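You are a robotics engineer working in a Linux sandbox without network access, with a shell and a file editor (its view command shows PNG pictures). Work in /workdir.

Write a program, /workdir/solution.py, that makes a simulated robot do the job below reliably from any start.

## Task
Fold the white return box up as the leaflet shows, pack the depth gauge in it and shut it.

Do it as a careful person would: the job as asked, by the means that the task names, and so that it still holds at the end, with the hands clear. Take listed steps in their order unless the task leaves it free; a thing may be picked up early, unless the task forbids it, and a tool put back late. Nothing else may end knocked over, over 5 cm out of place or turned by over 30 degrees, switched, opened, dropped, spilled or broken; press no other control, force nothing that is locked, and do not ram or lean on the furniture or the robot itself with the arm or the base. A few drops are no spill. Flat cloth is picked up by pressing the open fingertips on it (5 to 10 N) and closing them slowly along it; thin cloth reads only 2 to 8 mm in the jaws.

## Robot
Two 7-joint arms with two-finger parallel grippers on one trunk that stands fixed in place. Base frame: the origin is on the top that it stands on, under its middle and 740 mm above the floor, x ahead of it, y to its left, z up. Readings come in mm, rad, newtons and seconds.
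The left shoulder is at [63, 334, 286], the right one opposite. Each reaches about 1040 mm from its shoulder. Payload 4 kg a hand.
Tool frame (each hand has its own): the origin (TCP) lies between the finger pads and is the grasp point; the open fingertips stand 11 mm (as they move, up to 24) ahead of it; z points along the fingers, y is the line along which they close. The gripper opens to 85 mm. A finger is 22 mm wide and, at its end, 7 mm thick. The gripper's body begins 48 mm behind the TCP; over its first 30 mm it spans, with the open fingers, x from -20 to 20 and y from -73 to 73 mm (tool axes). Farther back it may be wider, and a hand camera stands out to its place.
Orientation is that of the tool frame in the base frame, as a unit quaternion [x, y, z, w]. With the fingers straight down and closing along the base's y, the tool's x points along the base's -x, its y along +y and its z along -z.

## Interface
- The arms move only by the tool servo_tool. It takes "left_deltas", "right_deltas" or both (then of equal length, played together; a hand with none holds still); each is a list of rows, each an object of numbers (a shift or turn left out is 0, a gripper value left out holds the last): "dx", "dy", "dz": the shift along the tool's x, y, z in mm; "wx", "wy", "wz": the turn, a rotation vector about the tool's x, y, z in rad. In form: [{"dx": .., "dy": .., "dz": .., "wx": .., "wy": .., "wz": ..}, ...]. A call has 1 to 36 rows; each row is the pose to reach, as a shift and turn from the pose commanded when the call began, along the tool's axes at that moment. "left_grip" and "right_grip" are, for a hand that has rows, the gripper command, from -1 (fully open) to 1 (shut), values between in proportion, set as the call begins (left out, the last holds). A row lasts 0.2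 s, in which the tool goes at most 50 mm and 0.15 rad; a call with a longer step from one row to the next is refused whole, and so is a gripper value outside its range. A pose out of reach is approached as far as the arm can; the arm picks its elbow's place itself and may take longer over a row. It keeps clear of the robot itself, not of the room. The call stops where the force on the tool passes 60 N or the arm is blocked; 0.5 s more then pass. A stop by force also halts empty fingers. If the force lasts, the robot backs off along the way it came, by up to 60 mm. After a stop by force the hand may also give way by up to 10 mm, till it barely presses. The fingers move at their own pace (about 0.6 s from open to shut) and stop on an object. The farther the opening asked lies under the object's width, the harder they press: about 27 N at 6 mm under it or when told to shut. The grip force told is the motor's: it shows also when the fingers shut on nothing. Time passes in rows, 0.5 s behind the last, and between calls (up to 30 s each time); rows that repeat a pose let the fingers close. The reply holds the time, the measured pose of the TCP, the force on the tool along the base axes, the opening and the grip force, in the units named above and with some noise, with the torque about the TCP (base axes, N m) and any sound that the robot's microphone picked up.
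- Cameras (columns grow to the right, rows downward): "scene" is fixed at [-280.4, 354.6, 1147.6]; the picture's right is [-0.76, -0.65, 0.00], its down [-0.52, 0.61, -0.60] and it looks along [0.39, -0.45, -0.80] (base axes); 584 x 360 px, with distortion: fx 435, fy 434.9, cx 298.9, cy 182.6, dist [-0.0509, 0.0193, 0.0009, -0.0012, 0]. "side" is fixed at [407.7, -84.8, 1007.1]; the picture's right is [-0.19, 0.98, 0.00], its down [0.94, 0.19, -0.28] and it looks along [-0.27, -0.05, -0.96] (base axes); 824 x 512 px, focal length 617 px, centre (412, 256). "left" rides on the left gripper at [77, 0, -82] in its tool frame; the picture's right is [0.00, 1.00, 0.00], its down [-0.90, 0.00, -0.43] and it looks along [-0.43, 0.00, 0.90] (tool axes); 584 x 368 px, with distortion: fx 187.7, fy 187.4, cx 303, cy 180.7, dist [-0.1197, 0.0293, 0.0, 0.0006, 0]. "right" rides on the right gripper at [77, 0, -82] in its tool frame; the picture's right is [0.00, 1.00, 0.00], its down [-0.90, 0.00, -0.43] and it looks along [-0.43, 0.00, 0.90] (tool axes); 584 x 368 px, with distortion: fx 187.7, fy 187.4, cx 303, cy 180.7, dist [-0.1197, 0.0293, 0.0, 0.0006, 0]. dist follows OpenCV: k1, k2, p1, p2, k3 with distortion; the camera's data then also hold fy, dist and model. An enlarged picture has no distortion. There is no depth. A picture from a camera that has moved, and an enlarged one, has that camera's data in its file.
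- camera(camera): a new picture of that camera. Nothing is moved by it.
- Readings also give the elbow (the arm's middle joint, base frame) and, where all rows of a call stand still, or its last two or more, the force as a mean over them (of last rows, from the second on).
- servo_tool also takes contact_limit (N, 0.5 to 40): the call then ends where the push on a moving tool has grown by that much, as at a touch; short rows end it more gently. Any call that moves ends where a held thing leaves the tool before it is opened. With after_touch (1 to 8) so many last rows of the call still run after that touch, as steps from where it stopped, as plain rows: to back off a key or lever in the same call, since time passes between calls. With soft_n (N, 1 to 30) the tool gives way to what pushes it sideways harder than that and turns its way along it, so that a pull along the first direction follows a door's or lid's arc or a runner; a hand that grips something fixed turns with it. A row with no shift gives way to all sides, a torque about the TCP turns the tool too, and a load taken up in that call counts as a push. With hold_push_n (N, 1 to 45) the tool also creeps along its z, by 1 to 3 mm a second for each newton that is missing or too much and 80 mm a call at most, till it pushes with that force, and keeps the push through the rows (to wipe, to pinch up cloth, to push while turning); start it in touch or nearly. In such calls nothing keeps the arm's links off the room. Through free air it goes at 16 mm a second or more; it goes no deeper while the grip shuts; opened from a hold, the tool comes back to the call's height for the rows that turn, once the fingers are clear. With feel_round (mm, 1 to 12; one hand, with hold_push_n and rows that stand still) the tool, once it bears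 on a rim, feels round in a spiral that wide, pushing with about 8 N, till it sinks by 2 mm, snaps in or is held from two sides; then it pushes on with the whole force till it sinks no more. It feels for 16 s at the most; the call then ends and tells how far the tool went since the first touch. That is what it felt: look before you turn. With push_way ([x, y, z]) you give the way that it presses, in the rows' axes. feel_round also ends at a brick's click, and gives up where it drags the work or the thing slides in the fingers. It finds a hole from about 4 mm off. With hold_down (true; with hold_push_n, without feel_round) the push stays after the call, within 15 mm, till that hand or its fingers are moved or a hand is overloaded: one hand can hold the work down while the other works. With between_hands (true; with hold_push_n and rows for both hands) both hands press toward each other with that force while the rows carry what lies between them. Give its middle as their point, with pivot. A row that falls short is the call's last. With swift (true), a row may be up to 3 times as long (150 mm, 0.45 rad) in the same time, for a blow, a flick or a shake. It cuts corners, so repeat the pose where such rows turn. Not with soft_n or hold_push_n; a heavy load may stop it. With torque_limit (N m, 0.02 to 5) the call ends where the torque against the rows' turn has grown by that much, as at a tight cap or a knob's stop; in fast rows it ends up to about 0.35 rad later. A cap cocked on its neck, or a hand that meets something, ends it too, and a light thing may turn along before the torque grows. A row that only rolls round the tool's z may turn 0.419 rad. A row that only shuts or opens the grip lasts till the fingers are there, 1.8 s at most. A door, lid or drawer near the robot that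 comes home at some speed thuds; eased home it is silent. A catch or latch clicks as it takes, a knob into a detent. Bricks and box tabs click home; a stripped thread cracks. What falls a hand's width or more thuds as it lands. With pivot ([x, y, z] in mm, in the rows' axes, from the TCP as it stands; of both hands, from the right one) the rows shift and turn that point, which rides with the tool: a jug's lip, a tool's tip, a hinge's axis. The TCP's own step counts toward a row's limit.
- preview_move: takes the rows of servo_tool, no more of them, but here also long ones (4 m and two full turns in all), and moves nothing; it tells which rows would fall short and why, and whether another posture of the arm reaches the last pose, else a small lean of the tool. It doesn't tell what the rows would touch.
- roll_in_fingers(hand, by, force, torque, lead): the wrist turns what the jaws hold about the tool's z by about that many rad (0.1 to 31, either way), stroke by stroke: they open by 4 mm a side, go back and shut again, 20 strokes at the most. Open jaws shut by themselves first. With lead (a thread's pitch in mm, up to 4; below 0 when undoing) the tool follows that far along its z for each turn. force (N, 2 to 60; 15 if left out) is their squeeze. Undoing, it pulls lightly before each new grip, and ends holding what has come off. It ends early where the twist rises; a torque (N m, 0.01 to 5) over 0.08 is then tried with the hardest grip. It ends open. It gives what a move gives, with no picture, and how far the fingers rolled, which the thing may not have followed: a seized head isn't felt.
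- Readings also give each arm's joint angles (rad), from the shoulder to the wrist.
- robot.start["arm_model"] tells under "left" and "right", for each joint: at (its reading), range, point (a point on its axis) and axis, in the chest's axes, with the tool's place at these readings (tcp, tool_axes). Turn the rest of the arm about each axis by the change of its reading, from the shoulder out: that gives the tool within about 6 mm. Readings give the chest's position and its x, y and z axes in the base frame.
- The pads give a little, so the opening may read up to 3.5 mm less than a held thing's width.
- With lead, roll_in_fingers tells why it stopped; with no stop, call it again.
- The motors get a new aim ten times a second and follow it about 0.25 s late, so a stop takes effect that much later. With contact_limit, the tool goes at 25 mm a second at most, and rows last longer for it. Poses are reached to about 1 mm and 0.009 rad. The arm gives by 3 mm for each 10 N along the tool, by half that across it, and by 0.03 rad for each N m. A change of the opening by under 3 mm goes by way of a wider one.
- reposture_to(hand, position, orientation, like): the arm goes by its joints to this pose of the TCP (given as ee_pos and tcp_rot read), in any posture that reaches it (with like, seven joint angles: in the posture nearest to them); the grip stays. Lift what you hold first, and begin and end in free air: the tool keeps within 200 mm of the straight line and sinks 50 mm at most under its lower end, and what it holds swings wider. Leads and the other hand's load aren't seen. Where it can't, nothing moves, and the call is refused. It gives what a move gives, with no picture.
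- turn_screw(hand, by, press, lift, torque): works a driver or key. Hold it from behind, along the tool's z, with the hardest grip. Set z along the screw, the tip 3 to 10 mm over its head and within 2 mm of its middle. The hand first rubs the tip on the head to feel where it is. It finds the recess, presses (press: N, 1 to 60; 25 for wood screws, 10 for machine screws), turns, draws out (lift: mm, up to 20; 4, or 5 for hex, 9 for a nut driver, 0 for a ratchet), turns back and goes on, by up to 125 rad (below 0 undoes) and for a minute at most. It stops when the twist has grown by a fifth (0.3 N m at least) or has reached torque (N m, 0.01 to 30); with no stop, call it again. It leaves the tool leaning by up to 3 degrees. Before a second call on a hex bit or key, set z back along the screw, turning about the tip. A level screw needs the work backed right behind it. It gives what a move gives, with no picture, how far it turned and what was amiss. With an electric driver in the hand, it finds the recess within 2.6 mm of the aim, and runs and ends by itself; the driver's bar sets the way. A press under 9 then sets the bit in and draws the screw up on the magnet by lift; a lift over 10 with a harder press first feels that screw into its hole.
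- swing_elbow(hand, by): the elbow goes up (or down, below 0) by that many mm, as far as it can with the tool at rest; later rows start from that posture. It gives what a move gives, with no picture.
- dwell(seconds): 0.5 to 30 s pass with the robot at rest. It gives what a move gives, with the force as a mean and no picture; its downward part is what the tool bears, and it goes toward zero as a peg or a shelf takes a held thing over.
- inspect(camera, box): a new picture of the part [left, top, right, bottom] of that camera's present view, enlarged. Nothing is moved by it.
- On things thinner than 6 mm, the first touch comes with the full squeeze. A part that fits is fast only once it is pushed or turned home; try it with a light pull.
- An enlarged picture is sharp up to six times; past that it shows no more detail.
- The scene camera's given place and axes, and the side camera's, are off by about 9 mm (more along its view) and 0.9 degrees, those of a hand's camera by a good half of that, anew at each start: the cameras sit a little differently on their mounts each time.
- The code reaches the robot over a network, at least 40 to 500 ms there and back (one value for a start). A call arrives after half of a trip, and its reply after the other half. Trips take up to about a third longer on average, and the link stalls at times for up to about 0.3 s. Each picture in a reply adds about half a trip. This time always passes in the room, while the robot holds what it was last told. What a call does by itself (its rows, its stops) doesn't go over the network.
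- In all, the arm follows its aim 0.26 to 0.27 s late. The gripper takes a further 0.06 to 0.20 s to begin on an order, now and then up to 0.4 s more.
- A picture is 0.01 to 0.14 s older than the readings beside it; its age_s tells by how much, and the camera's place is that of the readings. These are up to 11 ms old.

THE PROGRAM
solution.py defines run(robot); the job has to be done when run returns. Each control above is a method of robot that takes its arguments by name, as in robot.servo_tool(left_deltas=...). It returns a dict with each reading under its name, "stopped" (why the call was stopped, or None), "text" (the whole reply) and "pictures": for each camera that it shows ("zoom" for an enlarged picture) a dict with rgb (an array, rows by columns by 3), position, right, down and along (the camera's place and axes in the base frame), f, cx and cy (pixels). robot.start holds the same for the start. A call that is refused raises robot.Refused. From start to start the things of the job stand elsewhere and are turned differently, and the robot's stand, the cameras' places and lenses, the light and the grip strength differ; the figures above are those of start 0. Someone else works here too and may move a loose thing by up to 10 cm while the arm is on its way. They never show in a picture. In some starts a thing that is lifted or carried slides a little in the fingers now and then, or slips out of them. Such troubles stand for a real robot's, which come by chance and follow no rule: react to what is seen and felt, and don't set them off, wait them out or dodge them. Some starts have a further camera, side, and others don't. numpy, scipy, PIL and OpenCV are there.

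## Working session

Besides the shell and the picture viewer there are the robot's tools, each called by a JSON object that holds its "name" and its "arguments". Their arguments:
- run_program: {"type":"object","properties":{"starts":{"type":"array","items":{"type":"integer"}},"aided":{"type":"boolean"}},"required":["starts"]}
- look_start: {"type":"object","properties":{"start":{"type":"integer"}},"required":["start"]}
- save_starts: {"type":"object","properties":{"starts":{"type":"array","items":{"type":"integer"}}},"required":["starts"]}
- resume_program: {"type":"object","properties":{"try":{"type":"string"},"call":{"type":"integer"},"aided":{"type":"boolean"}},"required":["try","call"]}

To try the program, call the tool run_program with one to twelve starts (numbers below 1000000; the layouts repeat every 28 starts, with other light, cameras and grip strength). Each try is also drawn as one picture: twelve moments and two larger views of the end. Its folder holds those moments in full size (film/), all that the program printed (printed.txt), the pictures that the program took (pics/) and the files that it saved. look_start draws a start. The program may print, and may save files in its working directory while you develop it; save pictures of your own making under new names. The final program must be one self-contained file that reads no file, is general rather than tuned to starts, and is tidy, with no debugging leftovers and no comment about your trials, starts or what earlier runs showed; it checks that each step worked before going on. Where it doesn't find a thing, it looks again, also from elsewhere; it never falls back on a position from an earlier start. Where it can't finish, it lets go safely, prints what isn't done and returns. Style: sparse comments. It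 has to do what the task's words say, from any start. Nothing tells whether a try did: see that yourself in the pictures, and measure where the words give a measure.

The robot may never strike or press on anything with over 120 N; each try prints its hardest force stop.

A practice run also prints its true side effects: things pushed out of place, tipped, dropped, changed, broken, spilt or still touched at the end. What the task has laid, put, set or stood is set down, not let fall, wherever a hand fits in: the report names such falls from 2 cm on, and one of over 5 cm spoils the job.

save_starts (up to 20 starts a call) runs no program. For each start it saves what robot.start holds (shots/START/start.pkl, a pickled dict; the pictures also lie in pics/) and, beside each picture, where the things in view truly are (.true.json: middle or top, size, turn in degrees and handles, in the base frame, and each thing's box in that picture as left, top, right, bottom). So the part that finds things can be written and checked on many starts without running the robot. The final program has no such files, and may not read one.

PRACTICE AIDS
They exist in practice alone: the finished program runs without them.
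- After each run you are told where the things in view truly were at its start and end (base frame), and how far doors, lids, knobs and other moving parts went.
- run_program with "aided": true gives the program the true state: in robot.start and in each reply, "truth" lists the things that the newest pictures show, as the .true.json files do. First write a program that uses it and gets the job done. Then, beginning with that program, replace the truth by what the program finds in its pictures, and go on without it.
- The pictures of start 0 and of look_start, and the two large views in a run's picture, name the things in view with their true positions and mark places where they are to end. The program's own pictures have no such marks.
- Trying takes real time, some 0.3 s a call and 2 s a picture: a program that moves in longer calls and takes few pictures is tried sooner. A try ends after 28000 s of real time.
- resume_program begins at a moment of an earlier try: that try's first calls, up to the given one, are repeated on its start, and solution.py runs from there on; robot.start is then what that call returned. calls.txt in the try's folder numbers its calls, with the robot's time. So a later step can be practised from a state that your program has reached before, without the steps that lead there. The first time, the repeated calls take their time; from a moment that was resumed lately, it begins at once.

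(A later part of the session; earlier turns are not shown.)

```bash
cd /workdir && cat src/c_eyes.py
```

```text
# ---------------------------------------------------------------- seeing

class View:
    """One picture of a hand's camera, in colour measures that shadows hardly change."""

    def __init__(self, picture, hand, eyes):
        self.picture, self.hand, self.eyes = picture, hand, eyes
        self.axes = vec(picture['right'], picture['down'], picture['along'])
        rgb = picture['rgb'].astype('f4')
        soft = cv2.GaussianBlur(rgb, (0, 0), 0.8)
        logs = np.log(soft + 3)
        hue = logs[..., 0] - logs[..., 2]
        if hand not in eyes.brown:
            lit = hue[soft.max(2) > 45]
            eyes.brown[hand] = np.median(lit[lit > np.percentile(lit, 96) - 0.12])
        brown = eyes.brown[hand]
        self.hue = hue - brown
        self.light = soft.mean(2)
        self.green = logs[..., 1] - (logs[..., 0] + logs[..., 2]) / 2
        self.pale = (rgb[..., 1] + rgb[..., 2]) / 2 - rgb[..., 0] * (np.exp(-brown) + np.exp(0.06 - brown / 2)) / 2
        self.wood = np.clip((self.hue + 0.3) / 0.1, 0, 1) * (abs(self.green - 0.06) < 0.16)
        self.white = np.clip((-0.28 - self.hue) / 0.1, 0, 1) * np.clip((self.light - 40) / 25, 0, 1)

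    def eye(self):
        return vec(*self.picture['position']) + self.eyes.mount[self.hand][:3] @ self.axes

    def project(self, points, mount=None):
        c, m = self.picture, self.eyes.mount[self.hand] if mount is None else mount
        q = ((points - vec(*c['position'])) @ self.axes.T - m[:3]) @ rot(np.radians(m[3:]))
        z = np.maximum(q[..., 2], 1e-3)
        x, y = q[..., 0] / z, q[..., 1] / z
        r2 = np.minimum(x * x + y * y, 6)
        k1, k2, p1, p2, k3 = c.get('dist', [0] * 5)
        k = 1 + k1 * r2 + k2 * r2 ** 2 + k3 * r2 ** 3
        uv = np.stack([c['f'] * (x * k + 2 * p1 * x * y + p2 * (r2 + 2 * x * x)) + c['cx'],
                       c.get('fy', c['f']) * (y * k + 2 * p2 * x * y + p1 * (r2 + 2 * y * y)) + c['cy']], -1)
        return np.where((r2 < 6)[..., None], uv, -1e3)

    def read(self, layer, uv):
        uv = (uv - 0.5).astype('f4')
        return cv2.remap(layer.astype('f4', copy=False), uv[..., 0], uv[..., 1], cv2.INTER_LINEAR)

    def plan(self, layer, grid):
        return self.read(layer, self.project(grid))


def ground(centre, half, cell, z=0.0):
    x, y = (centre[k] + np.arange(-half[k], half[k] + 1e-6, cell) for k in (0, 1))
    return np.stack(np.broadcast_arrays(x[:, None], y[None, :], z), -1)


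def best_match(layers, patterns, grid, turns):
    """Slide and turn the patterns over the layers; gives (score, x, y, turn) of the best fit."""
    best, mid = (-np.inf,), (len(patterns[0]) - 1) // 2
    layers = [cv2.copyMakeBorder(a.astype('f4'), mid, mid, mid, mid, cv2.BORDER_CONSTANT) for a in layers]
    for turn in turns:
        M = cv2.getRotationMatrix2D((mid, mid), float(turn), 1)
        score = sum(cv2.matchTemplate(a, cv2.warpAffine(p.astype('f4'), M, p.shape), cv2.TM_CCORR)
                    for a, p in zip(layers, patterns))
        at = np.unravel_index(score.argmax(), score.shape)
        best = max(best, (float(score[at]), *grid[at][:2], float(turn)))
    return best


def rim_pattern(mask, width):
    """Weights that sum to one just inside the mask, and to minus one just outside."""
    inside = mask & (ndimage.distance_transform_edt(mask) <= width)
    outside = ~mask & (ndimage.distance_transform_edt(~mask) <= width)
    return inside / max(inside.sum(), 1) - outside / max(outside.sum(), 1)


class Eyes:
    PROFILE = np.arange(-4, 4.1, 0.5)

    def __init__(self, arms):
        self.arms, self.card, self.brown = arms, Card(), {}
        self.mount = {h: np.zeros(6) for h in (*HANDS, 'scene')}
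        self.certainty = np.diag(np.tile(vec(4, 4, 5, .5, .5, .5), 2) ** -2)

    def look(self, h):
        return View(self.arms.note(self.arms.robot.camera(camera=h))['pictures'][h], h, self)

    def search(self, views, place, folds, half, turns, cell=4):
        """The box's rough place, within half of the given one; gives its score too."""
        frames = self.card.frames(place, folds)
        patch, grid = ground(place, (280, 280), cell), ground(place, (half + 280, half + 280), cell)
        layers = [v.plan(v.white - v.wood, grid) / 2 / len(views) for v in views]
        patterns = [rim_pattern(np.isfinite(self.card.cast(frames, v.eye(), patch)[0]), 14 / cell) for v in views]
        if not any(folds.values()):
            layers, patterns = [np.clip(sum(layers) * len(views), -.5, .5)], patterns[:1]
        score, x, y, turn = best_match(layers, patterns, grid, turns)
        return vec(x, y, wrap(place[2] + turn)), score

    def bare(self, views, place, folds):
        """The share of the card's outline in the pictures that shows the table instead."""
        frames, patch, wood, seen = self.card.frames(place, folds), ground(place, (300, 300), 5), 0, 1
        for v in views:
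            mask = ndimage.binary_erosion(np.isfinite(self.card.cast(frames, v.eye(), patch)[0]))
            wood += np.sum(v.plan(v.wood, patch)[mask] > 0.8)
            seen += np.sum(v.plan(v.wood + v.white, patch)[mask] > 0.8)
        return wood / seen

    def scan(self, views, place, folds, group, usual):
        """The angles, shared evenly by the group of hinges, at which their panels best match the pictures."""
        moved, options = np.isin(self.card.owner, self.card.hanging_on(group[0])), []
        for total in np.arange(0, usual + 26, 5):
            angles = {name: total / len(group) for name in group}
            frames = self.card.frames(place, {**folds, **angles})
            found = [self.match_rim(v, frames, 3, moved) for v in views]
            options.append((sum(np.sum(good * (1 - abs(shift) / 5)) for *_, shift, good in found), -abs(total - usual), angles))
        return max(options, key=lambda o: o[:2])[2]

    def match_rim(self, view, frames, span, among=True):
        """For the rim points in view: their indices, pixels, normals, and the shift to the edge seen there."""
        card, eye = self.card, view.eye()
        points, ways = card.rim_points(frames, slice(None))
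        across = unit(np.cross(ways, points - eye))
        uv = view.project(points)
        normal = unit(view.project(points + ways * .5) - uv)[:, ::-1] * vec(1, -1)
        rate = np.sum((view.project(points + across * .1) - uv) * normal, 1) * 10
        size = vec(*view.pale.shape[::-1])
        pick = np.flatnonzero(((uv > 8) & (uv < size - 8)).all(1) & (abs(rate) > 0.1) & among)
        fan = lambda pixels: points[pick, None] + (across[pick] / rate[pick, None])[:, None] * pixels[:, None]
        depth, white = card.cast(frames, eye, fan(vec(-.2, .2)))
        pick = pick[(white[:, 0] != white[:, 1]) & (depth.min(1) > 0.985)]
        if not len(pick):
            return pick, uv[pick], normal[pick], np.zeros(0), np.zeros(0, bool)
        fine = card.cast(frames, eye, fan(np.arange(-6.125, 6.2, .25)))[1]
        model = ndimage.gaussian_filter1d((fine[:, 1:] + fine[:, :-1]) / 2, 3.2, axis=1)[:, 8:-8:2]
        model -= model.mean(1, keepdims=True)
        power = np.maximum(np.sum(model ** 2, 1), 1e-6)[:, None]
        lines = uv[pick, None] + normal[pick, None] * np.arange(-4 - span, 4.1 + span, .5)[:, None]
        pale, hue = (np.lib.stride_tricks.sliding_window_view(view.read(a, lines), 17, 1) for a in (view.pale, view.hue))
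        gain = np.einsum('nsk,nk->ns', pale, model) / power
        likeness = gain * np.sqrt(power / (17 * pale.var(2) + 17 * 2 ** 2))
        likeness[(np.einsum('nsk,nk->ns', hue, model) / power > -0.22) | (gain < 10)] = 0
        rows, k = np.arange(len(pick)), np.clip(likeness.argmax(1), 1, likeness.shape[1] - 2)
        a, b, c = (likeness[rows, k + d] for d in (-1, 0, 1))
        shift = (k + np.clip((a - c) / np.minimum(2 * (a - 2 * b + c), -1e-6), -.5, .5)) / 2 - span
        return pick, uv[pick], normal[pick], shift, (b > 0.85) & (b >= a) & (b >= c) & (np.minimum(a, c) > 0)

    def refine(self, views, place, folds, loose=None, learn=False):
        """Fit the box's place, the loose hinges {name: spread} and the cameras' mounts to the edges seen."""
        loose, card, before = loose or {}, self.card, dict(self.mount)
        x0 = np.r_[self.mount['left'], self.mount['right'], place, [folds.get(n, 0) for n in loose]]
        prior = np.diag(np.r_[np.zeros(12), vec(30, 30, 10, *loose.values()) ** -2])
        prior[:12, :12] = self.certainty
        frames_of = lambda x: card.frames(x[12:15], {**folds, **dict(zip(loose, x[15:]))})
        mount_of = lambda x, v: x[:6] if v.hand == 'left' else x[6:12]
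        x = x0.copy()
        for span in (8, 5, 3, 2, 2):
            self.mount = dict(before, left=x[:6], right=x[6:12])
            found = [self.match_rim(v, frames_of(x), span) for v in views]
            trials = [x] + list(x + 0.01 * np.eye(len(x)))
            frames = [frames_of(y) if k == 0 or k > 12 else None for k, y in enumerate(trials)]
            J, r = [], []
            for v, (pick, _, normal, shift, good) in zip(views, found):
                along = np.array([np.sum(v.project(card.rim_points(f or frames[0], pick[good])[0], mount_of(y, v)) * normal[good], 1)
                                  for y, f in zip(trials, frames)])
                J.append((along[1:] - along[0]).T / 0.01)
                r.append(shift[good])
            J, r, dx = np.concatenate(J), np.concatenate(r), np.zeros(len(x))
            for width in span * vec(1, .6, .4, .25):
                w = 1 / (1 + ((r - J @ dx) / width) ** 2) ** 2
                information = J.T * w @ J + prior
                dx = np.linalg.solve(information, J.T * w @ r + prior @ (x0 - x))
            x = x + dx
        close = np.sum(abs(r - J @ dx) < 1)
        fit = Fit(x[12:15], {**folds, **dict(zip(loose, x[15:]))}, close / max(1, sum(len(f[0]) for f in found)), close,
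                  np.sqrt(np.diag(np.linalg.inv(information)))[12:])
        self.mount = before
        if learn and fit.share > 0.3:
            self.mount = dict(before, left=x[:6], right=x[6:12])
            self.certainty = np.linalg.inv(np.linalg.inv(information)[:12, :12])
        return fit


class Fit:
    def __init__(self, place, folds, share, count, spread):
        self.place, self.folds, self.share, self.count, self.spread = place, folds, share, count, spread


def find_gauge(views, centre, half, cell, turns):
    """Match the gauge's top (dark frame, pale display, green button); gives its place and a score."""
    x, y, _ = np.moveaxis(ground((0, 0), (66, 66), cell), -1, 0)
    mean = lambda mask: mask / mask.sum()
    body, button = (abs(x) < 46) & (abs(y) < 26), (abs(x - 31) < 11) & (abs(y + 10) < 7)
    display = (abs(x + 10) < 26) & (abs(y) < 17)
    frame = body & ~display & (x < 18)
    patterns = [(mean(display) - mean(frame)) / 3, 2 * (mean(button) - mean(frame)), -rim_pattern(body, 10 / cell) / 3]
    grid = ground(centre, (half, half), cell, GAUGE[2])
    found = []
    for v in views:
        layers = np.log(np.clip(v.light, 25, None)), np.clip(v.green, 0.1, 0.4), v.wood
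        seen = v.plan(np.ones_like(v.wood), grid) > 0.99
        found.append(best_match([seen * v.plan(a - a.mean(), grid) for a in layers], patterns, grid, turns))
    score, *place = max(found)
    return vec(*place), score


class Table:
    """The table's top as a rectangle, with the things on it that are not part of the job."""
    CELL, HALF, TALL = 10, 1100, 280

    def __init__(self, views, covered, feet):
        grid = ground((0, 0), (self.HALF, self.HALF), self.CELL)
        xy = grid[..., :2]
        free = np.max([v.plan(v.wood, grid) for v in views], 0) > 0.5
        known = norm(xy[..., None, :] - feet).min(-1) < FOOT + 15
        known[self.cells(covered)] = True
        free |= ndimage.binary_dilation(known, iterations=2)
        parts, _ = ndimage.label(ndimage.binary_opening(free, iterations=3))
        top = xy[parts == np.bincount(parts[parts > 0]).argmax()]
        top = top + np.random.default_rng(0).uniform(-.5, .5, top.shape) * self.CELL
        bins = np.arange(-1.5 * self.HALF, 1.5 * self.HALF, self.CELL)
        counts = lambda turn: np.array([np.histogram(a, bins)[0] for a in (top @ rot_z(turn)[:2, :2]).T])
        turn = max(np.arange(0, 90, 0.5), key=lambda t: np.sum((counts(t)[:, 2:] - counts(t)[:, :-2]) ** 2.0))
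        low, high = np.array([bins[np.flatnonzero(c > 0.2 * c.max())[[0, -1]] + (0, 1)] for c in counts(turn)]).T
        axes = rot_z(turn)[:2, :2].T
        self.normals, self.limits = np.r_[-axes, axes], np.r_[-low, high]
        inside = self.limits - xy @ self.normals.T
        things = ndimage.binary_opening((inside.min(-1) > 0) & ~free, np.ones((5, 5)))
        distance, nearest = ndimage.distance_transform_edt(~things, return_indices=True)
        self.distance = (distance - 0.5) * self.CELL
        # A wall may stand close behind the side that the things are on.
        long_sides = np.tile(high - low == min(high - low), 2)
        crowd = np.sum(inside[things & (norm(xy - vec(200, 0)) < 700)] < 250, 0)
        rear = np.argmax(crowd * long_sides)
        self.overhang = np.where(np.arange(4) == rear, 50, np.where(long_sides, 600, 100))
        # The leaflet leans back from its front edge.
        parts, count = ndimage.label(things)
        fronts = np.r_[0, ndimage.maximum(inside[..., rear], parts, np.arange(count) + 1)]
        self.depth = fronts[parts[tuple(nearest)]] - inside[..., rear] + 15

    def cells(self, points):
        index = np.round((points[..., :2] + self.HALF) / self.CELL).astype(int).clip(0, 2 * self.HALF // self.CELL)
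        return index[..., 0], index[..., 1]

    def inside(self, points):
        return (self.limits - points[..., :2] @ self.normals.T).min(-1)

    def clearance(self, points):
        cells, z = self.cells(points), points[..., 2]
        beside = np.maximum(self.distance[cells], np.maximum(z - self.TALL, 0.42 * z - 0.91 * self.depth[cells]))
        return np.minimum(beside, (self.limits + self.overhang - points[..., :2] @ self.normals.T).min(-1))
```

```bash
cd /workdir && cat src/d_plan.py src/e_steps.py
```

```text
# ---------------------------------------------------------------- planning

HOVER = 215


def walled(folds):
    return folds.get('front', 0) > 75


def handles(folds):
    """Where a hand takes the box to slide it: by the front wall once that stands, else by pressing on the floor."""
    if walled(folds):
        return [finger((x, -58, 14), heading) for x in (0, -35, 35) for heading in (0, 180)]
    return [tip_at((0, 0, CARD), tool(heading), (0, 0, finger_reach(85))) for heading in (0, 90, 180, 270)]


class Stance:
    """One way to do a step: poses in the box frame that the working and the holding hand must reach."""

    def __init__(self, work, hold, way=None):
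        self.work, self.hold, self.way = work, hold, way


class Planner:
    """Chooses where the box lies for each step, how it gets there, and how the hands travel."""
    AMPLE = 30

    def __init__(self, arms, card, table):
        self.arms, self.card, self.table, self.tolls = arms, card, table, {}
        self.grid = np.stack(np.meshgrid(np.arange(80., 661, 20), np.arange(-560., 561, 20), np.arange(0., 360, 10),
                                         indexing='ij'), -1)

    def room(self, h, pose):
        centres, radii = self.arms.balls(h, *pose)
        return np.minimum(self.arms.ease(h, *pose, centres, radii), (self.table.clearance(centres[..., :12, :]) - radii[:12]).min(-1))

    def box_room(self, places, folds):
        borne = place_points(places, vec((70, -50, 0), (-70, -50, 0), (50, 90, 0), (-50, 90, 0)))
        room = np.minimum(self.table.inside(borne).min(-1), self.AMPLE)
        live = room > -20
        points = place_points(places[live], self.card.outline(vec(0, 0, 0), folds))
        feet = norm(points[..., None, :2] - self.arms.feet).min(-1) - FOOT - 3
        feet = np.where(points[..., 2] > 2 * CARD, feet, np.maximum(feet + 15, 15 + feet / 10))
        room[live] = np.minimum(room[live], np.minimum(feet, self.table.clearance(points) - 5).min(-1))
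        return room

    def step_room(self, places, step, least=-40):
        """The best margin that the step has at each place, and the index of the choice that gives it."""
        base = np.minimum(self.box_room(places, step.before), self.box_room(places, step.after))
        base = np.minimum(base, self.table.inside(place_points(places, step.borne)).min(-1))
        best, choice = np.full(len(places), float(least)), np.zeros(len(places), int)
        for index, (h, stance) in enumerate(step.choices):
            room, g = base - 0.3 * index, OTHER[h]
            tests = [{g: p} for p in stance.hold] + [{h: p} for p in stance.work]
            tests += [{k: above(p[0], HOVER)} for k, p in ((h, stance.work), (g, stance.hold)) if p]
            tests += [{h: a, g: b} for a, b in zip(stance.work, stance.hold + stance.hold[-1:] * len(stance.work))]
            tests += [{h: above(stance.work[0], HOVER), g: above(b, z)} for b in stance.hold[:1] for z in (0, HOVER)]
            for test in tests:
                live = room > best
                poses = {k: place_pose(places[live], p) for k, p in test.items()}
                margin = self.arms.apart(poses, skip=8) if len(poses) == 2 else self.room(*poses.popitem())
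                room[live] = np.minimum(room[live], margin)
            choice[room > best] = index
            best = np.maximum(best, room)
        return best, choice

    def toll(self, folds):
        """How awkward it is to slide the box through each place of the grid."""
        key = tuple(folds.get(n, 0) > 30 for n in ('right side', 'left front ear', 'flap', 'back')) + (walled(folds),)
        if key not in self.tolls:
            room = self.box_room(self.grid, folds)
            places, reach = self.grid[room > -20], np.full(np.sum(room > -20), -60.)
            for h, handle in itertools.product(HANDS, handles(folds)):
                live = reach < 15
                ways = [self.room(h, place_pose(places[live], above(handle, z))) for z in (0, HOVER)]
                reach[live] = np.maximum(reach[live], np.minimum(*ways))
            room[room > -20] = np.minimum(room[room > -20], reach)
            self.tolls[key] = 1 + np.clip(15 - room, 0, None) / 2 + 4 * np.clip(-room, 0, 20)
        return self.tolls[key]

    def distances(self, place, folds):
        """What it costs to slide the box from the place to each place of the grid."""
        toll, offset = self.toll(folds), self.grid - place
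        far = np.full(toll.shape, np.inf)
        far.flat[(norm(offset[..., :2]) + 2 * abs(wrap(offset[..., 2]))).argmin()] = 0
        for _ in range(70):
            far = np.minimum(far, ndimage.minimum_filter(far, 3, mode=('nearest', 'nearest', 'wrap')) + toll)
        return far, toll

    def goal(self, place, steps):
        """The grid's index of a place that suits the first step, and as many of the next as may be."""
        far, toll = self.distances(place, steps[0].before)
        cells = np.random.default_rng(0).permutation(np.flatnonzero(toll < 8))
        for count in (4000, 30000):
            cells_tried = cells[:count]
            places = self.grid.reshape(-1, 3)[cells_tried]
            room = self.step_room(places, steps[0], -15)[0]
            if np.sum(room > 18) >= 10:
                break
        worth = 3 * np.minimum(room, 18) + 0.3 * room - 0.5 * far.flat[cells_tried]
        for step in steps[1:]:
            live = room > 8
            room[live] = np.minimum(room[live], self.step_room(places[live], step, 8)[0])
            worth += 8 * np.clip((room - 8) / 12, 0, 1)
        return np.unravel_index(cells_tried[worth.argmax()], far.shape)

    def course(self, place, folds, goal):
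        far, course = self.distances(place, folds)[0], [goal]
        while True:
            near = [(i, j, k % far.shape[2]) for i, j, k in np.array(course[0]) + list(itertools.product((0, -1, 1), repeat=3))
                    if 0 <= i < far.shape[0] and 0 <= j < far.shape[1]]
            at = min(near, key=lambda n: far[n])
            if not 0 < far[at] < far[course[0]]:
                return np.array([self.grid[n] for n in course])
            course.insert(0, at)

    def hop(self, place, folds, course):
        """The longest straight slide along the course that one hand can make: hand, handle, places."""
        options = []
        for k, goal in enumerate(course):
            change = vec(*(goal - place)[:2], wrap(goal[2] - place[2]))
            line = place + np.linspace(0, 1, 16)[:, None] * change
            if k and (norm(change[:2]) > 230 or abs(change[2]) > 130):
                break
            loss = min(self.box_room(np.r_[[place], course[:k + 1]], folds).min(), 10) - self.box_room(line, folds).min()
            for h, handle in itertools.product(HANDS, handles(folds)):
                ends = place_pose(line[[0, -1]], above(handle, HOVER))
                room = min(self.room(h, place_pose(line, handle)).min(), self.room(h, ends).min() + 5)
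                options.append((k + 2 * min(room, 5) + min(room, 40) / 50 - 2 * max(0, loss - 4), h, handle, line))
        return max(options, key=lambda o: o[0])[1:]

    def aside(self, h, others):
        """A pose for the hand, clear of the other hand's poses."""
        S, options = self.arms.shoulder[h], []
        for r, a, z in itertools.product((320, 420), range(-105, 106, 15), (HOVER + 30, 360)):
            pose = vec(*(S[:2] + r * vec(*cs(a))), z), tool(a)
            room = min(2 * self.room(h, pose), self.arms.apart({h: (pose[0][None], pose[1][None]), OTHER[h]: others}).min(), 70)
            options.append((room - 0.03 * norm(pose[0] - self.arms.aim[h][0]), pose))
        return max(options, key=lambda o: o[0])[1]

    def routes(self, goals, then, alone):
        """Moves that bring the hands to their goals; then holds poses that one of them takes afterwards."""
        def route(h, start, goal, height):
            start = above(start, height)
            arcs = [[start, *self.arms.swing(h, start, above(goal, height), 14, bulge), goal] for bulge in (0, 60, -60, 120)]
            return max(arcs, key=lambda arc: min(self.room(h, stacked(arc[2:-2])).min(), 10))

        plans = [[goals]] + [[{h: goals[h]}, {g: goals[g]}] for h, g in itertools.permutations(goals, 2)]
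        for h, g in ((h, OTHER[h]) for h in goals if not alone):
            swept = stacked(route(h, self.arms.aim[h], goals[h], HOVER) + then.get(h, []))
            plans.append([{g: self.aside(g, swept)}, {h: goals[h]}] + [{g: goals[g]} for _ in {g} & set(goals)])
        options = []
        for plan, height in itertools.product(plans, (HOVER, 280, 345)):
            now, legs, room = dict(self.arms.aim), [], 25
            for leg in plan:
                legs.append({h: route(h, now[h], goal, height) for h, goal in leg.items()})
                poses = {h: stacked(legs[-1].get(h, [now[h]])) for h in HANDS}
                room = min(room, self.arms.apart(poses).min(), *(self.room(h, poses[h]).min() + 10 for h in leg))
                now.update(leg)
            for h, later in then.items():
                room = min(room, self.arms.apart({h: stacked(later), OTHER[h]: stacked([now[OTHER[h]]])}).min())
            options.append((room - len(plan) - height / 100, legs))
        return max(options, key=lambda o: o[0])[1]


# ---------------------------------------------------------------- the steps

class Step:
    """leaves: {hinges: (usual, least)} angles that each group of hinges adds up to afterwards."""
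    force = 32
    opening = 0

    def __init__(self, name, leaves, stances, borne=()):
        self.name, self.leaves = name, leaves
        self.choices = list(itertools.product(HANDS, stances))
        self.borne = vec(*[(x, y, 0) for x, y in ((0, 0), *borne)])

    def follow(self, folds):
        self.before = folds
        self.after = {**folds, **{n: usual / len(group) for group, (usual, _) in self.leaves.items() for n in group}}
        return self.after

    def done(self, job):
        return all(job.angle(group) >= least for group, (_, least) in self.leaves.items())


def holds(point, heading, lean, sway=15):
    """Poses that press on the point, leaning away toward heading."""
    c, s = cs(heading)
    return [[finger(point, heading, (lean * c - k * s, lean * s + k * c))] for k in (0, sway, -sway)]


class Fold(Step):
    """A closed finger prises a panel up by its free edge and bends it past upright, as card springs back."""

    def __init__(self, name, hinges, rest, hinge, heading, length, bend, holders, borne=(), gap=6):
        self.hinges, self.hinge, self.heading = hinges, vec(*hinge), heading
        self.length, self.bend, self.start = length, bend, length + gap
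        work = [self.pose(self.start, 0), self.bent(bend)]
        super().__init__(name, {hinges: rest}, [Stance(work, hold) for hold in holders], borne)

    def pose(self, out, z):
        return finger((*(self.hinge + vec(*cs(self.heading)) * (out + 11)), z), self.heading)

    def bent(self, angle):
        (c, s), L, lap = cs(angle), self.length, 0.19 * self.length
        if angle <= 90:
            return self.pose(L * c - 5 * min(1, 2 - angle / 45), 0.5 + L * s - lap)
        return self.pose((L - lap) * c + 1.5 * s - 1.5, 0.5 + (L - lap) * s - 1.5 * c)

    def prise(self, job, h):
        """Push against the edge and rise, so that friction takes the edge along."""
        L = self.length
        push = lambda: job.push(h)[:2] @ cs(self.heading)
        for preload in (16, 19, 22):
            out = L - 5
            job.go(h, [self.pose(self.start, -.3), self.pose(out, -.3)], step=3, hold=2)
            for _ in range(3):
                if push() < preload - 2:
                    out -= (preload - push()) * 0.5
                    job.go(h, [self.pose(out, -.3)], step=3, hold=2)
            job.go(h, [self.pose(out - L * (1 - cs(t)[0]), L * cs(t)[1]) for t in range(0, 29, 4)], hold=3)
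            lifted = push() > 4
            job.go(h, [self.pose(self.start, L * cs(28)[1] - 3), self.pose(self.start, .5)], step=8)
            if lifted:
                return
        raise Setback('the edge did not come up')

    def act(self, job, h, way):
        job.lower(h, self.pose(self.start, 6))
        if job.angle(self.hinges) < 15:
            self.prise(job, h)
        arc = [self.bent(t) for t in np.linspace(11, self.bend, self.bend // 7)]
        job.go(h, [self.pose(self.start, .5), self.pose(self.length + 1, .5)] + arc, step=5, hold=6)
        job.go(h, arc[:5:-2] + [self.pose(self.start, self.length / 2)], step=10)


class Ears(Step):
    """A finger sweeps both ears of one side round, well past square."""

    def __init__(self, sx):
        self.sx, self.ears = sx, {sy: (f'{SIDES[sx]} {end} ear',) for sy, end in ((-1, 'front'), (1, 'back'))}
        work = [self.pose(sy, turn) for turn in (-50, 40, 110) for sy in self.ears]
        super().__init__(f'{SIDES[sx]} ears', {ear: (83, 68) for ear in self.ears.values()},
                         [Stance(work, hold) for hold in holds((-45 * sx, 0, CARD), 90 + 90 * sx, 20)])

    def pose(self, sy, turn, z=7, off=14.3):
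        c, s = cs(turn)
        return finger((self.sx * (82 - 32 * s + off * c), sy * (EAR_Y + 32 * c + off * s), z), 90 - 90 * self.sx)

    def act(self, job, h, way):
        for sy, ear in self.ears.items():
            if job.angle(ear) < self.leaves[ear][1]:
                job.lower(h, self.pose(sy, -50, off=17))
                job.go(h, [self.pose(sy, t) for t in np.linspace(-40, 152, 14)], hold=8)
                job.go(h, [self.pose(sy, t) for t in np.linspace(137, 55, 6)] + [self.pose(sy, 55, 60)])


class RollIn(Step):
    """The outer finger stands the front wall up; the inner one rolls the top over and pinches the tabs home."""
    opening = 85

    def __init__(self, holders):
        super().__init__('inner wall', {('front',): (89, 80), ('top', 'inner'): (179, 150)}, [
            Stance([self.pose(way, -100, 25, 85, 30), self.pose(way, -63, 36, 60, 35), self.pose(way, -63, 6, 10, 0)], hold, way)
            for way in (0, 180) for hold in holders])

    def pose(self, heading, y, z, opening, lean):
        c, s = cs(lean)
        return tip_at((0, y + c * opening / 2, z + s * opening / 2), tool(heading, (0, -lean)), (0, 0, finger_reach(opening)))

    def act(self, job, h, way):
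        pose = lambda *where: self.pose(way, *where)
        job.lower(h, pose(-100, 25, 85, 30))
        job.go(h, [pose(-85, 28, 85, 30), pose(-63, 36, 85, 30), pose(-63, 36, 85, 35)], step=6, hold=2)
        for opening in (68, 51, 34):
            job.go(h, [pose(-63, 36, opening, 35)], opening, hold=1)
        job.go(h, [pose(-63, 36, 34, 15), pose(-63, 32, 34, 0), pose(-63, 6, 34, 0)], step=3, turn=.06, hold=2)
        for opening in (26, 18, 10, 0):
            job.go(h, [pose(-63, 6, max(opening, 10), 0)], opening, hold=3 if opening else 8)
        job.go(h, [pose(-68, 6, 20, 0)], 36, hold=3)


def lid_point(x, along, inside, back, lid):
    """A point that rides on the lid: so far along it from its hinge, and so far to its inner side."""
    (c, s), (cb, sb) = cs(back + lid), cs(back)
    return vec(x, HALF_Y + BACK * cb + along * c - inside * s, CARD / 2 + BACK * sb + along * s + inside * c)


def behind_lid(x, angle, opening=0, gap=0):
    """The fingers behind the lid's far edge, where that stands at the angle above the back wall's hinge."""
    (c, s), far = cs(angle), FLAP_Y - HALF_Y + CARD / 2
    return tip_at((x, HALF_Y + far * c + gap, far * s - 23.5), tool(90), (-11, 0, finger_reach(opening)))


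def lid_rise(job):
    edge = lid_point(0, FLAP_Y - LID_Y, 0, job.angle(['back']), job.angle(['lid']))
    return bearing(edge[1:] - (HALF_Y, 0))


class LiftLid(Step):
    """The lid is lifted by a wing, which bends the back wall's hinge."""
    force = 25
    opening = 40

    def __init__(self):
        super().__init__('lid off the table', {('back',): (26, 15)}, [
            Stance([self.pose(sx, 0), self.pose(sx, 60)], hold, sx) for sx in SIDES for hold in holds((0, -15, CARD), -90, 20)],
            [(0, 130)])

    def pose(self, sx, angle):
        c, s = cs(angle)
        return finger((sx * 78, HALF_Y + 88.5 * c - 10.5 * s, 1.5 + 88.5 * s + 10.5 * c), 90, (0, 35 - angle))

    def act(self, job, h, sx):
        job.lower(h, self.pose(sx, 0))
        job.go(h, [self.pose(sx, 0)], 0, hold=3)
        job.go(h, [self.pose(sx, t) for t in range(5, 61, 5)], hold=8)
        job.go(h, [self.pose(sx, t) for t in range(55, 29, -5)], hold=1)
        job.go(h, [self.pose(sx, 30)], 40, hold=2)


class RaiseBack(Step):
    """A finger pushes the lid from behind till the back wall stands and the lid tips forward."""
    force = 13

    def __init__(self):
        work = [behind_lid(0, 25, gap=15), behind_lid(0, 60), self.pose(35)]
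        super().__init__('back wall', {('back',): (47, 36), ('lid',): (15, -10)},
                         [Stance(work, hold) for hold in holds((0, -66, 41), -90, 33, 20)])

    def pose(self, lid):
        return tip_at(lid_point(0, 84, -1.5, 90, lid), tool(90), (-11, 0, 24))

    def act(self, job, h, way):
        rise = lid_rise(job)
        job.lower(h, behind_lid(0, rise, gap=15))
        job.go(h, [behind_lid(0, t) for t in np.linspace(rise, 90, 16)], step=10)
        job.go(h, [self.pose(t) for t in (10, 20, 30, 35)], step=6, hold=6)
        job.go(h, [self.pose(10), behind_lid(0, 80), behind_lid(0, 65), behind_lid(0, 50, gap=10)], step=12)


class Pack(Step):
    """The gauge is carried low to the box, over the wall, and set down on its floor."""

    def __init__(self):
        super().__init__('depth gauge', {}, [Stance([(vec(0, -5, 25.5), tool(way))], [], way) for way in (0, 180)])

    def done(self, job):
        return job.packed

    def act(self, job, h, way):
        job.carry_gauge([[job.at((vec(*p), tool(heading))) for p in ((*via, 68), (0, -5, 68), (0, -5, 25.5))]
                         for heading in (0, 180) for via in ((0, -125), (155, -20), (-155, -20))])


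class Shut(Step):
    """One wing slides in along the holding finger; the pushing hand tucks the other; then the flap is tucked."""
    force = 13
    opening = 85

    def __init__(self):
        stances = []
        for sx, tuck in itertools.product(SIDES, holds((0, -58, 50), -90, 33, 20)):
            work = [behind_lid(40 * sx, 55, 85, 10), self.block(sx, 86, 34, 27, 102), self.block(sx, 88, 58, 27, 76),
                    self.block(sx, 91, 80, -3, 88), self.block(sx, 91, 95, -3, 88)]
            hold = [self.horn(sx, 38), self.horn(sx, 19), self.horn(sx, 19), tuck[0], self.tuck(tuck[0], 37, 3)]
            stances.append(Stance(work, hold, (sx, tuck[0])))
        super().__init__('lid shut', {('back',): (90, 82), ('lid',): (91, 86)}, stances)

    def horn(self, sx, lean):
        return tip_at((-82 * sx, 22, 40.5), tool(90 + 90 * sx, (-sx * lean, 0)), (-1, 0, 24))

    def tuck(self, pose, out, up):
        return pose[0] + vec(0, -out, up), pose[1]

    def block(self, sx, back, lid, depth, x):
        """Open fingers, one on the lid's back and one that deep beside its edge at x."""
        low = lid_point(sx * x, 80, depth - 1.5, back, lid)
        high = lid_point(sx * (x - np.sqrt(85 ** 2 - depth ** 2)), 80, -1.5, back, lid)
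        y = unit(low - high) * sx
        z = unit(y * y[2] - vec(0, 0, 1))
        return tip_at((low + high) / 2, np.stack([np.cross(y, z), y, z], 1), (-11, 0, finger_reach(85)))

    def act(self, job, h, way):
        (sx, tuck), g = way, OTHER[h]
        block = lambda *where: self.block(sx, *where)
        rise = lid_rise(job)
        job.lower(h, behind_lid(40 * sx, rise - 3, 85, 10))
        job.go(h, [behind_lid(40 * sx, t, 85) for t in np.linspace(rise, 90, 8)], step=10)
        job.go(h, [block(83, 30, 0, 100)], step=6, hold=2)
        sunk = job.sunk(g, self.horn(sx, 38))
        horn = lambda lean: (self.horn(sx, lean)[0] + sunk, self.horn(sx, lean)[1])
        job.go(g, [horn(lean) for lean in (33, 28, 23, 19)], turn=.05, hold=2)
        job.go(h, [block(86, 34, 0, 102), block(86, 34, 27, 102)], step=5, hold=1)
        job.go(h, [block(86, 34, 27, 76)], step=3, hold=2)
        for lids in ((40, 46), (52, 58)):
            job.go(h, [block(88, t, 27, 76) for t in lids], step=4, hold=2)
            if job.push(h)[2] > 12:
                raise Setback('a wing stands on the wall')
        job.go(h, [block(88, 58, 27, 88), block(88, 58, -3, 88), block(88, 64, -3, 88)], step=4, hold=1)
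        out = raised(self.horn(sx, 19), 5)
        job.go(g, [out, (out[0] + vec(-40 * sx, 0, 15), out[1])], step=5, hold=1)
        job.go(h, [block(88, 70, -3, 88)], step=4, hold=1)

        job.travel({g: job.at(self.tuck(tuck, 60, 70))}, alone=True)
        job.folds.update({'back': 90, 'lid': 64, 'left wing': 86, 'right wing': 86})
        job.look(near=True)
        back, lid, held = job.angle(['back']), job.angle(['lid']), job.local(h)
        lid_at = lambda t: (held[0] + lid_point(0, 76, 0, back, t) - lid_point(0, 76, 0, back, lid), held[1])
        job.go(h, [lid_at(69)], step=3, hold=1)
        job.lower(g, self.tuck(tuck, 37, 0))
        job.go(g, [tuck], step=4, hold=2)
        job.go(h, [lid_at(73), lid_at(77)], step=3, hold=2)
        if job.push(h)[2] > 14:
            raise Setback('the flap stands on the wall')
        job.go(g, [self.tuck(tuck, 37, 3)], step=5)
        job.go(h, [lid_at(83), lid_at(90), lid_at(95)], step=3, hold=10)
        job.go(h, [raised(lid_at(90), 10)], step=3)


def leaflet():
    """The steps in their order; the top, wings and flap are creased while they still lie flat."""
    front_holds = holds((0, 42, CARD), 90, 15)
    steps = [Fold(f'{side} side', (f'{side} side',), (88, 76), (sx * HALF_X, 0), 90 - 90 * sx, WALL, 157,
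                  holds((-45 * sx, 0, CARD), 90 + 90 * sx, 20)) for sx, side in SIDES.items()]
    steps += [Ears(1), Ears(-1),
              Fold('crease of the top', ('top', 'inner'), (82, 62), (0, -TOP_Y), -90, INNER_END - TOP_Y, 148, front_holds,
                   [(-40, -100), (40, -100)]),
              Fold('front wall', ('front',), (50, 38), (0, -HALF_Y), -90, WALL + 1.5, 90, front_holds, gap=22),
              RollIn(front_holds)]
    steps += [Fold(f'crease of the {side} wing', (f'{side} wing',), (63, 54), (sx * WING_X, 150), 90 - 90 * sx, WING, 120,
                   holds((-42 * sx, 150, CARD), 90 + 90 * sx, 15), [(-60, 190), (60, 190), (-60, 110), (60, 110)])
              for sx, side in SIDES.items()]
    steps += [Fold('crease of the flap', ('flap',), (70, 58), (0, FLAP_Y), 90, 31, 130, holds((0, 128, CARD), -90, 20),
                   [(-40, 205), (40, 205)]),
              LiftLid(), RaiseBack(), Pack(), Shut()]
    folds = {}
    for step in steps:
        folds = step.follow(folds)
    return steps
```

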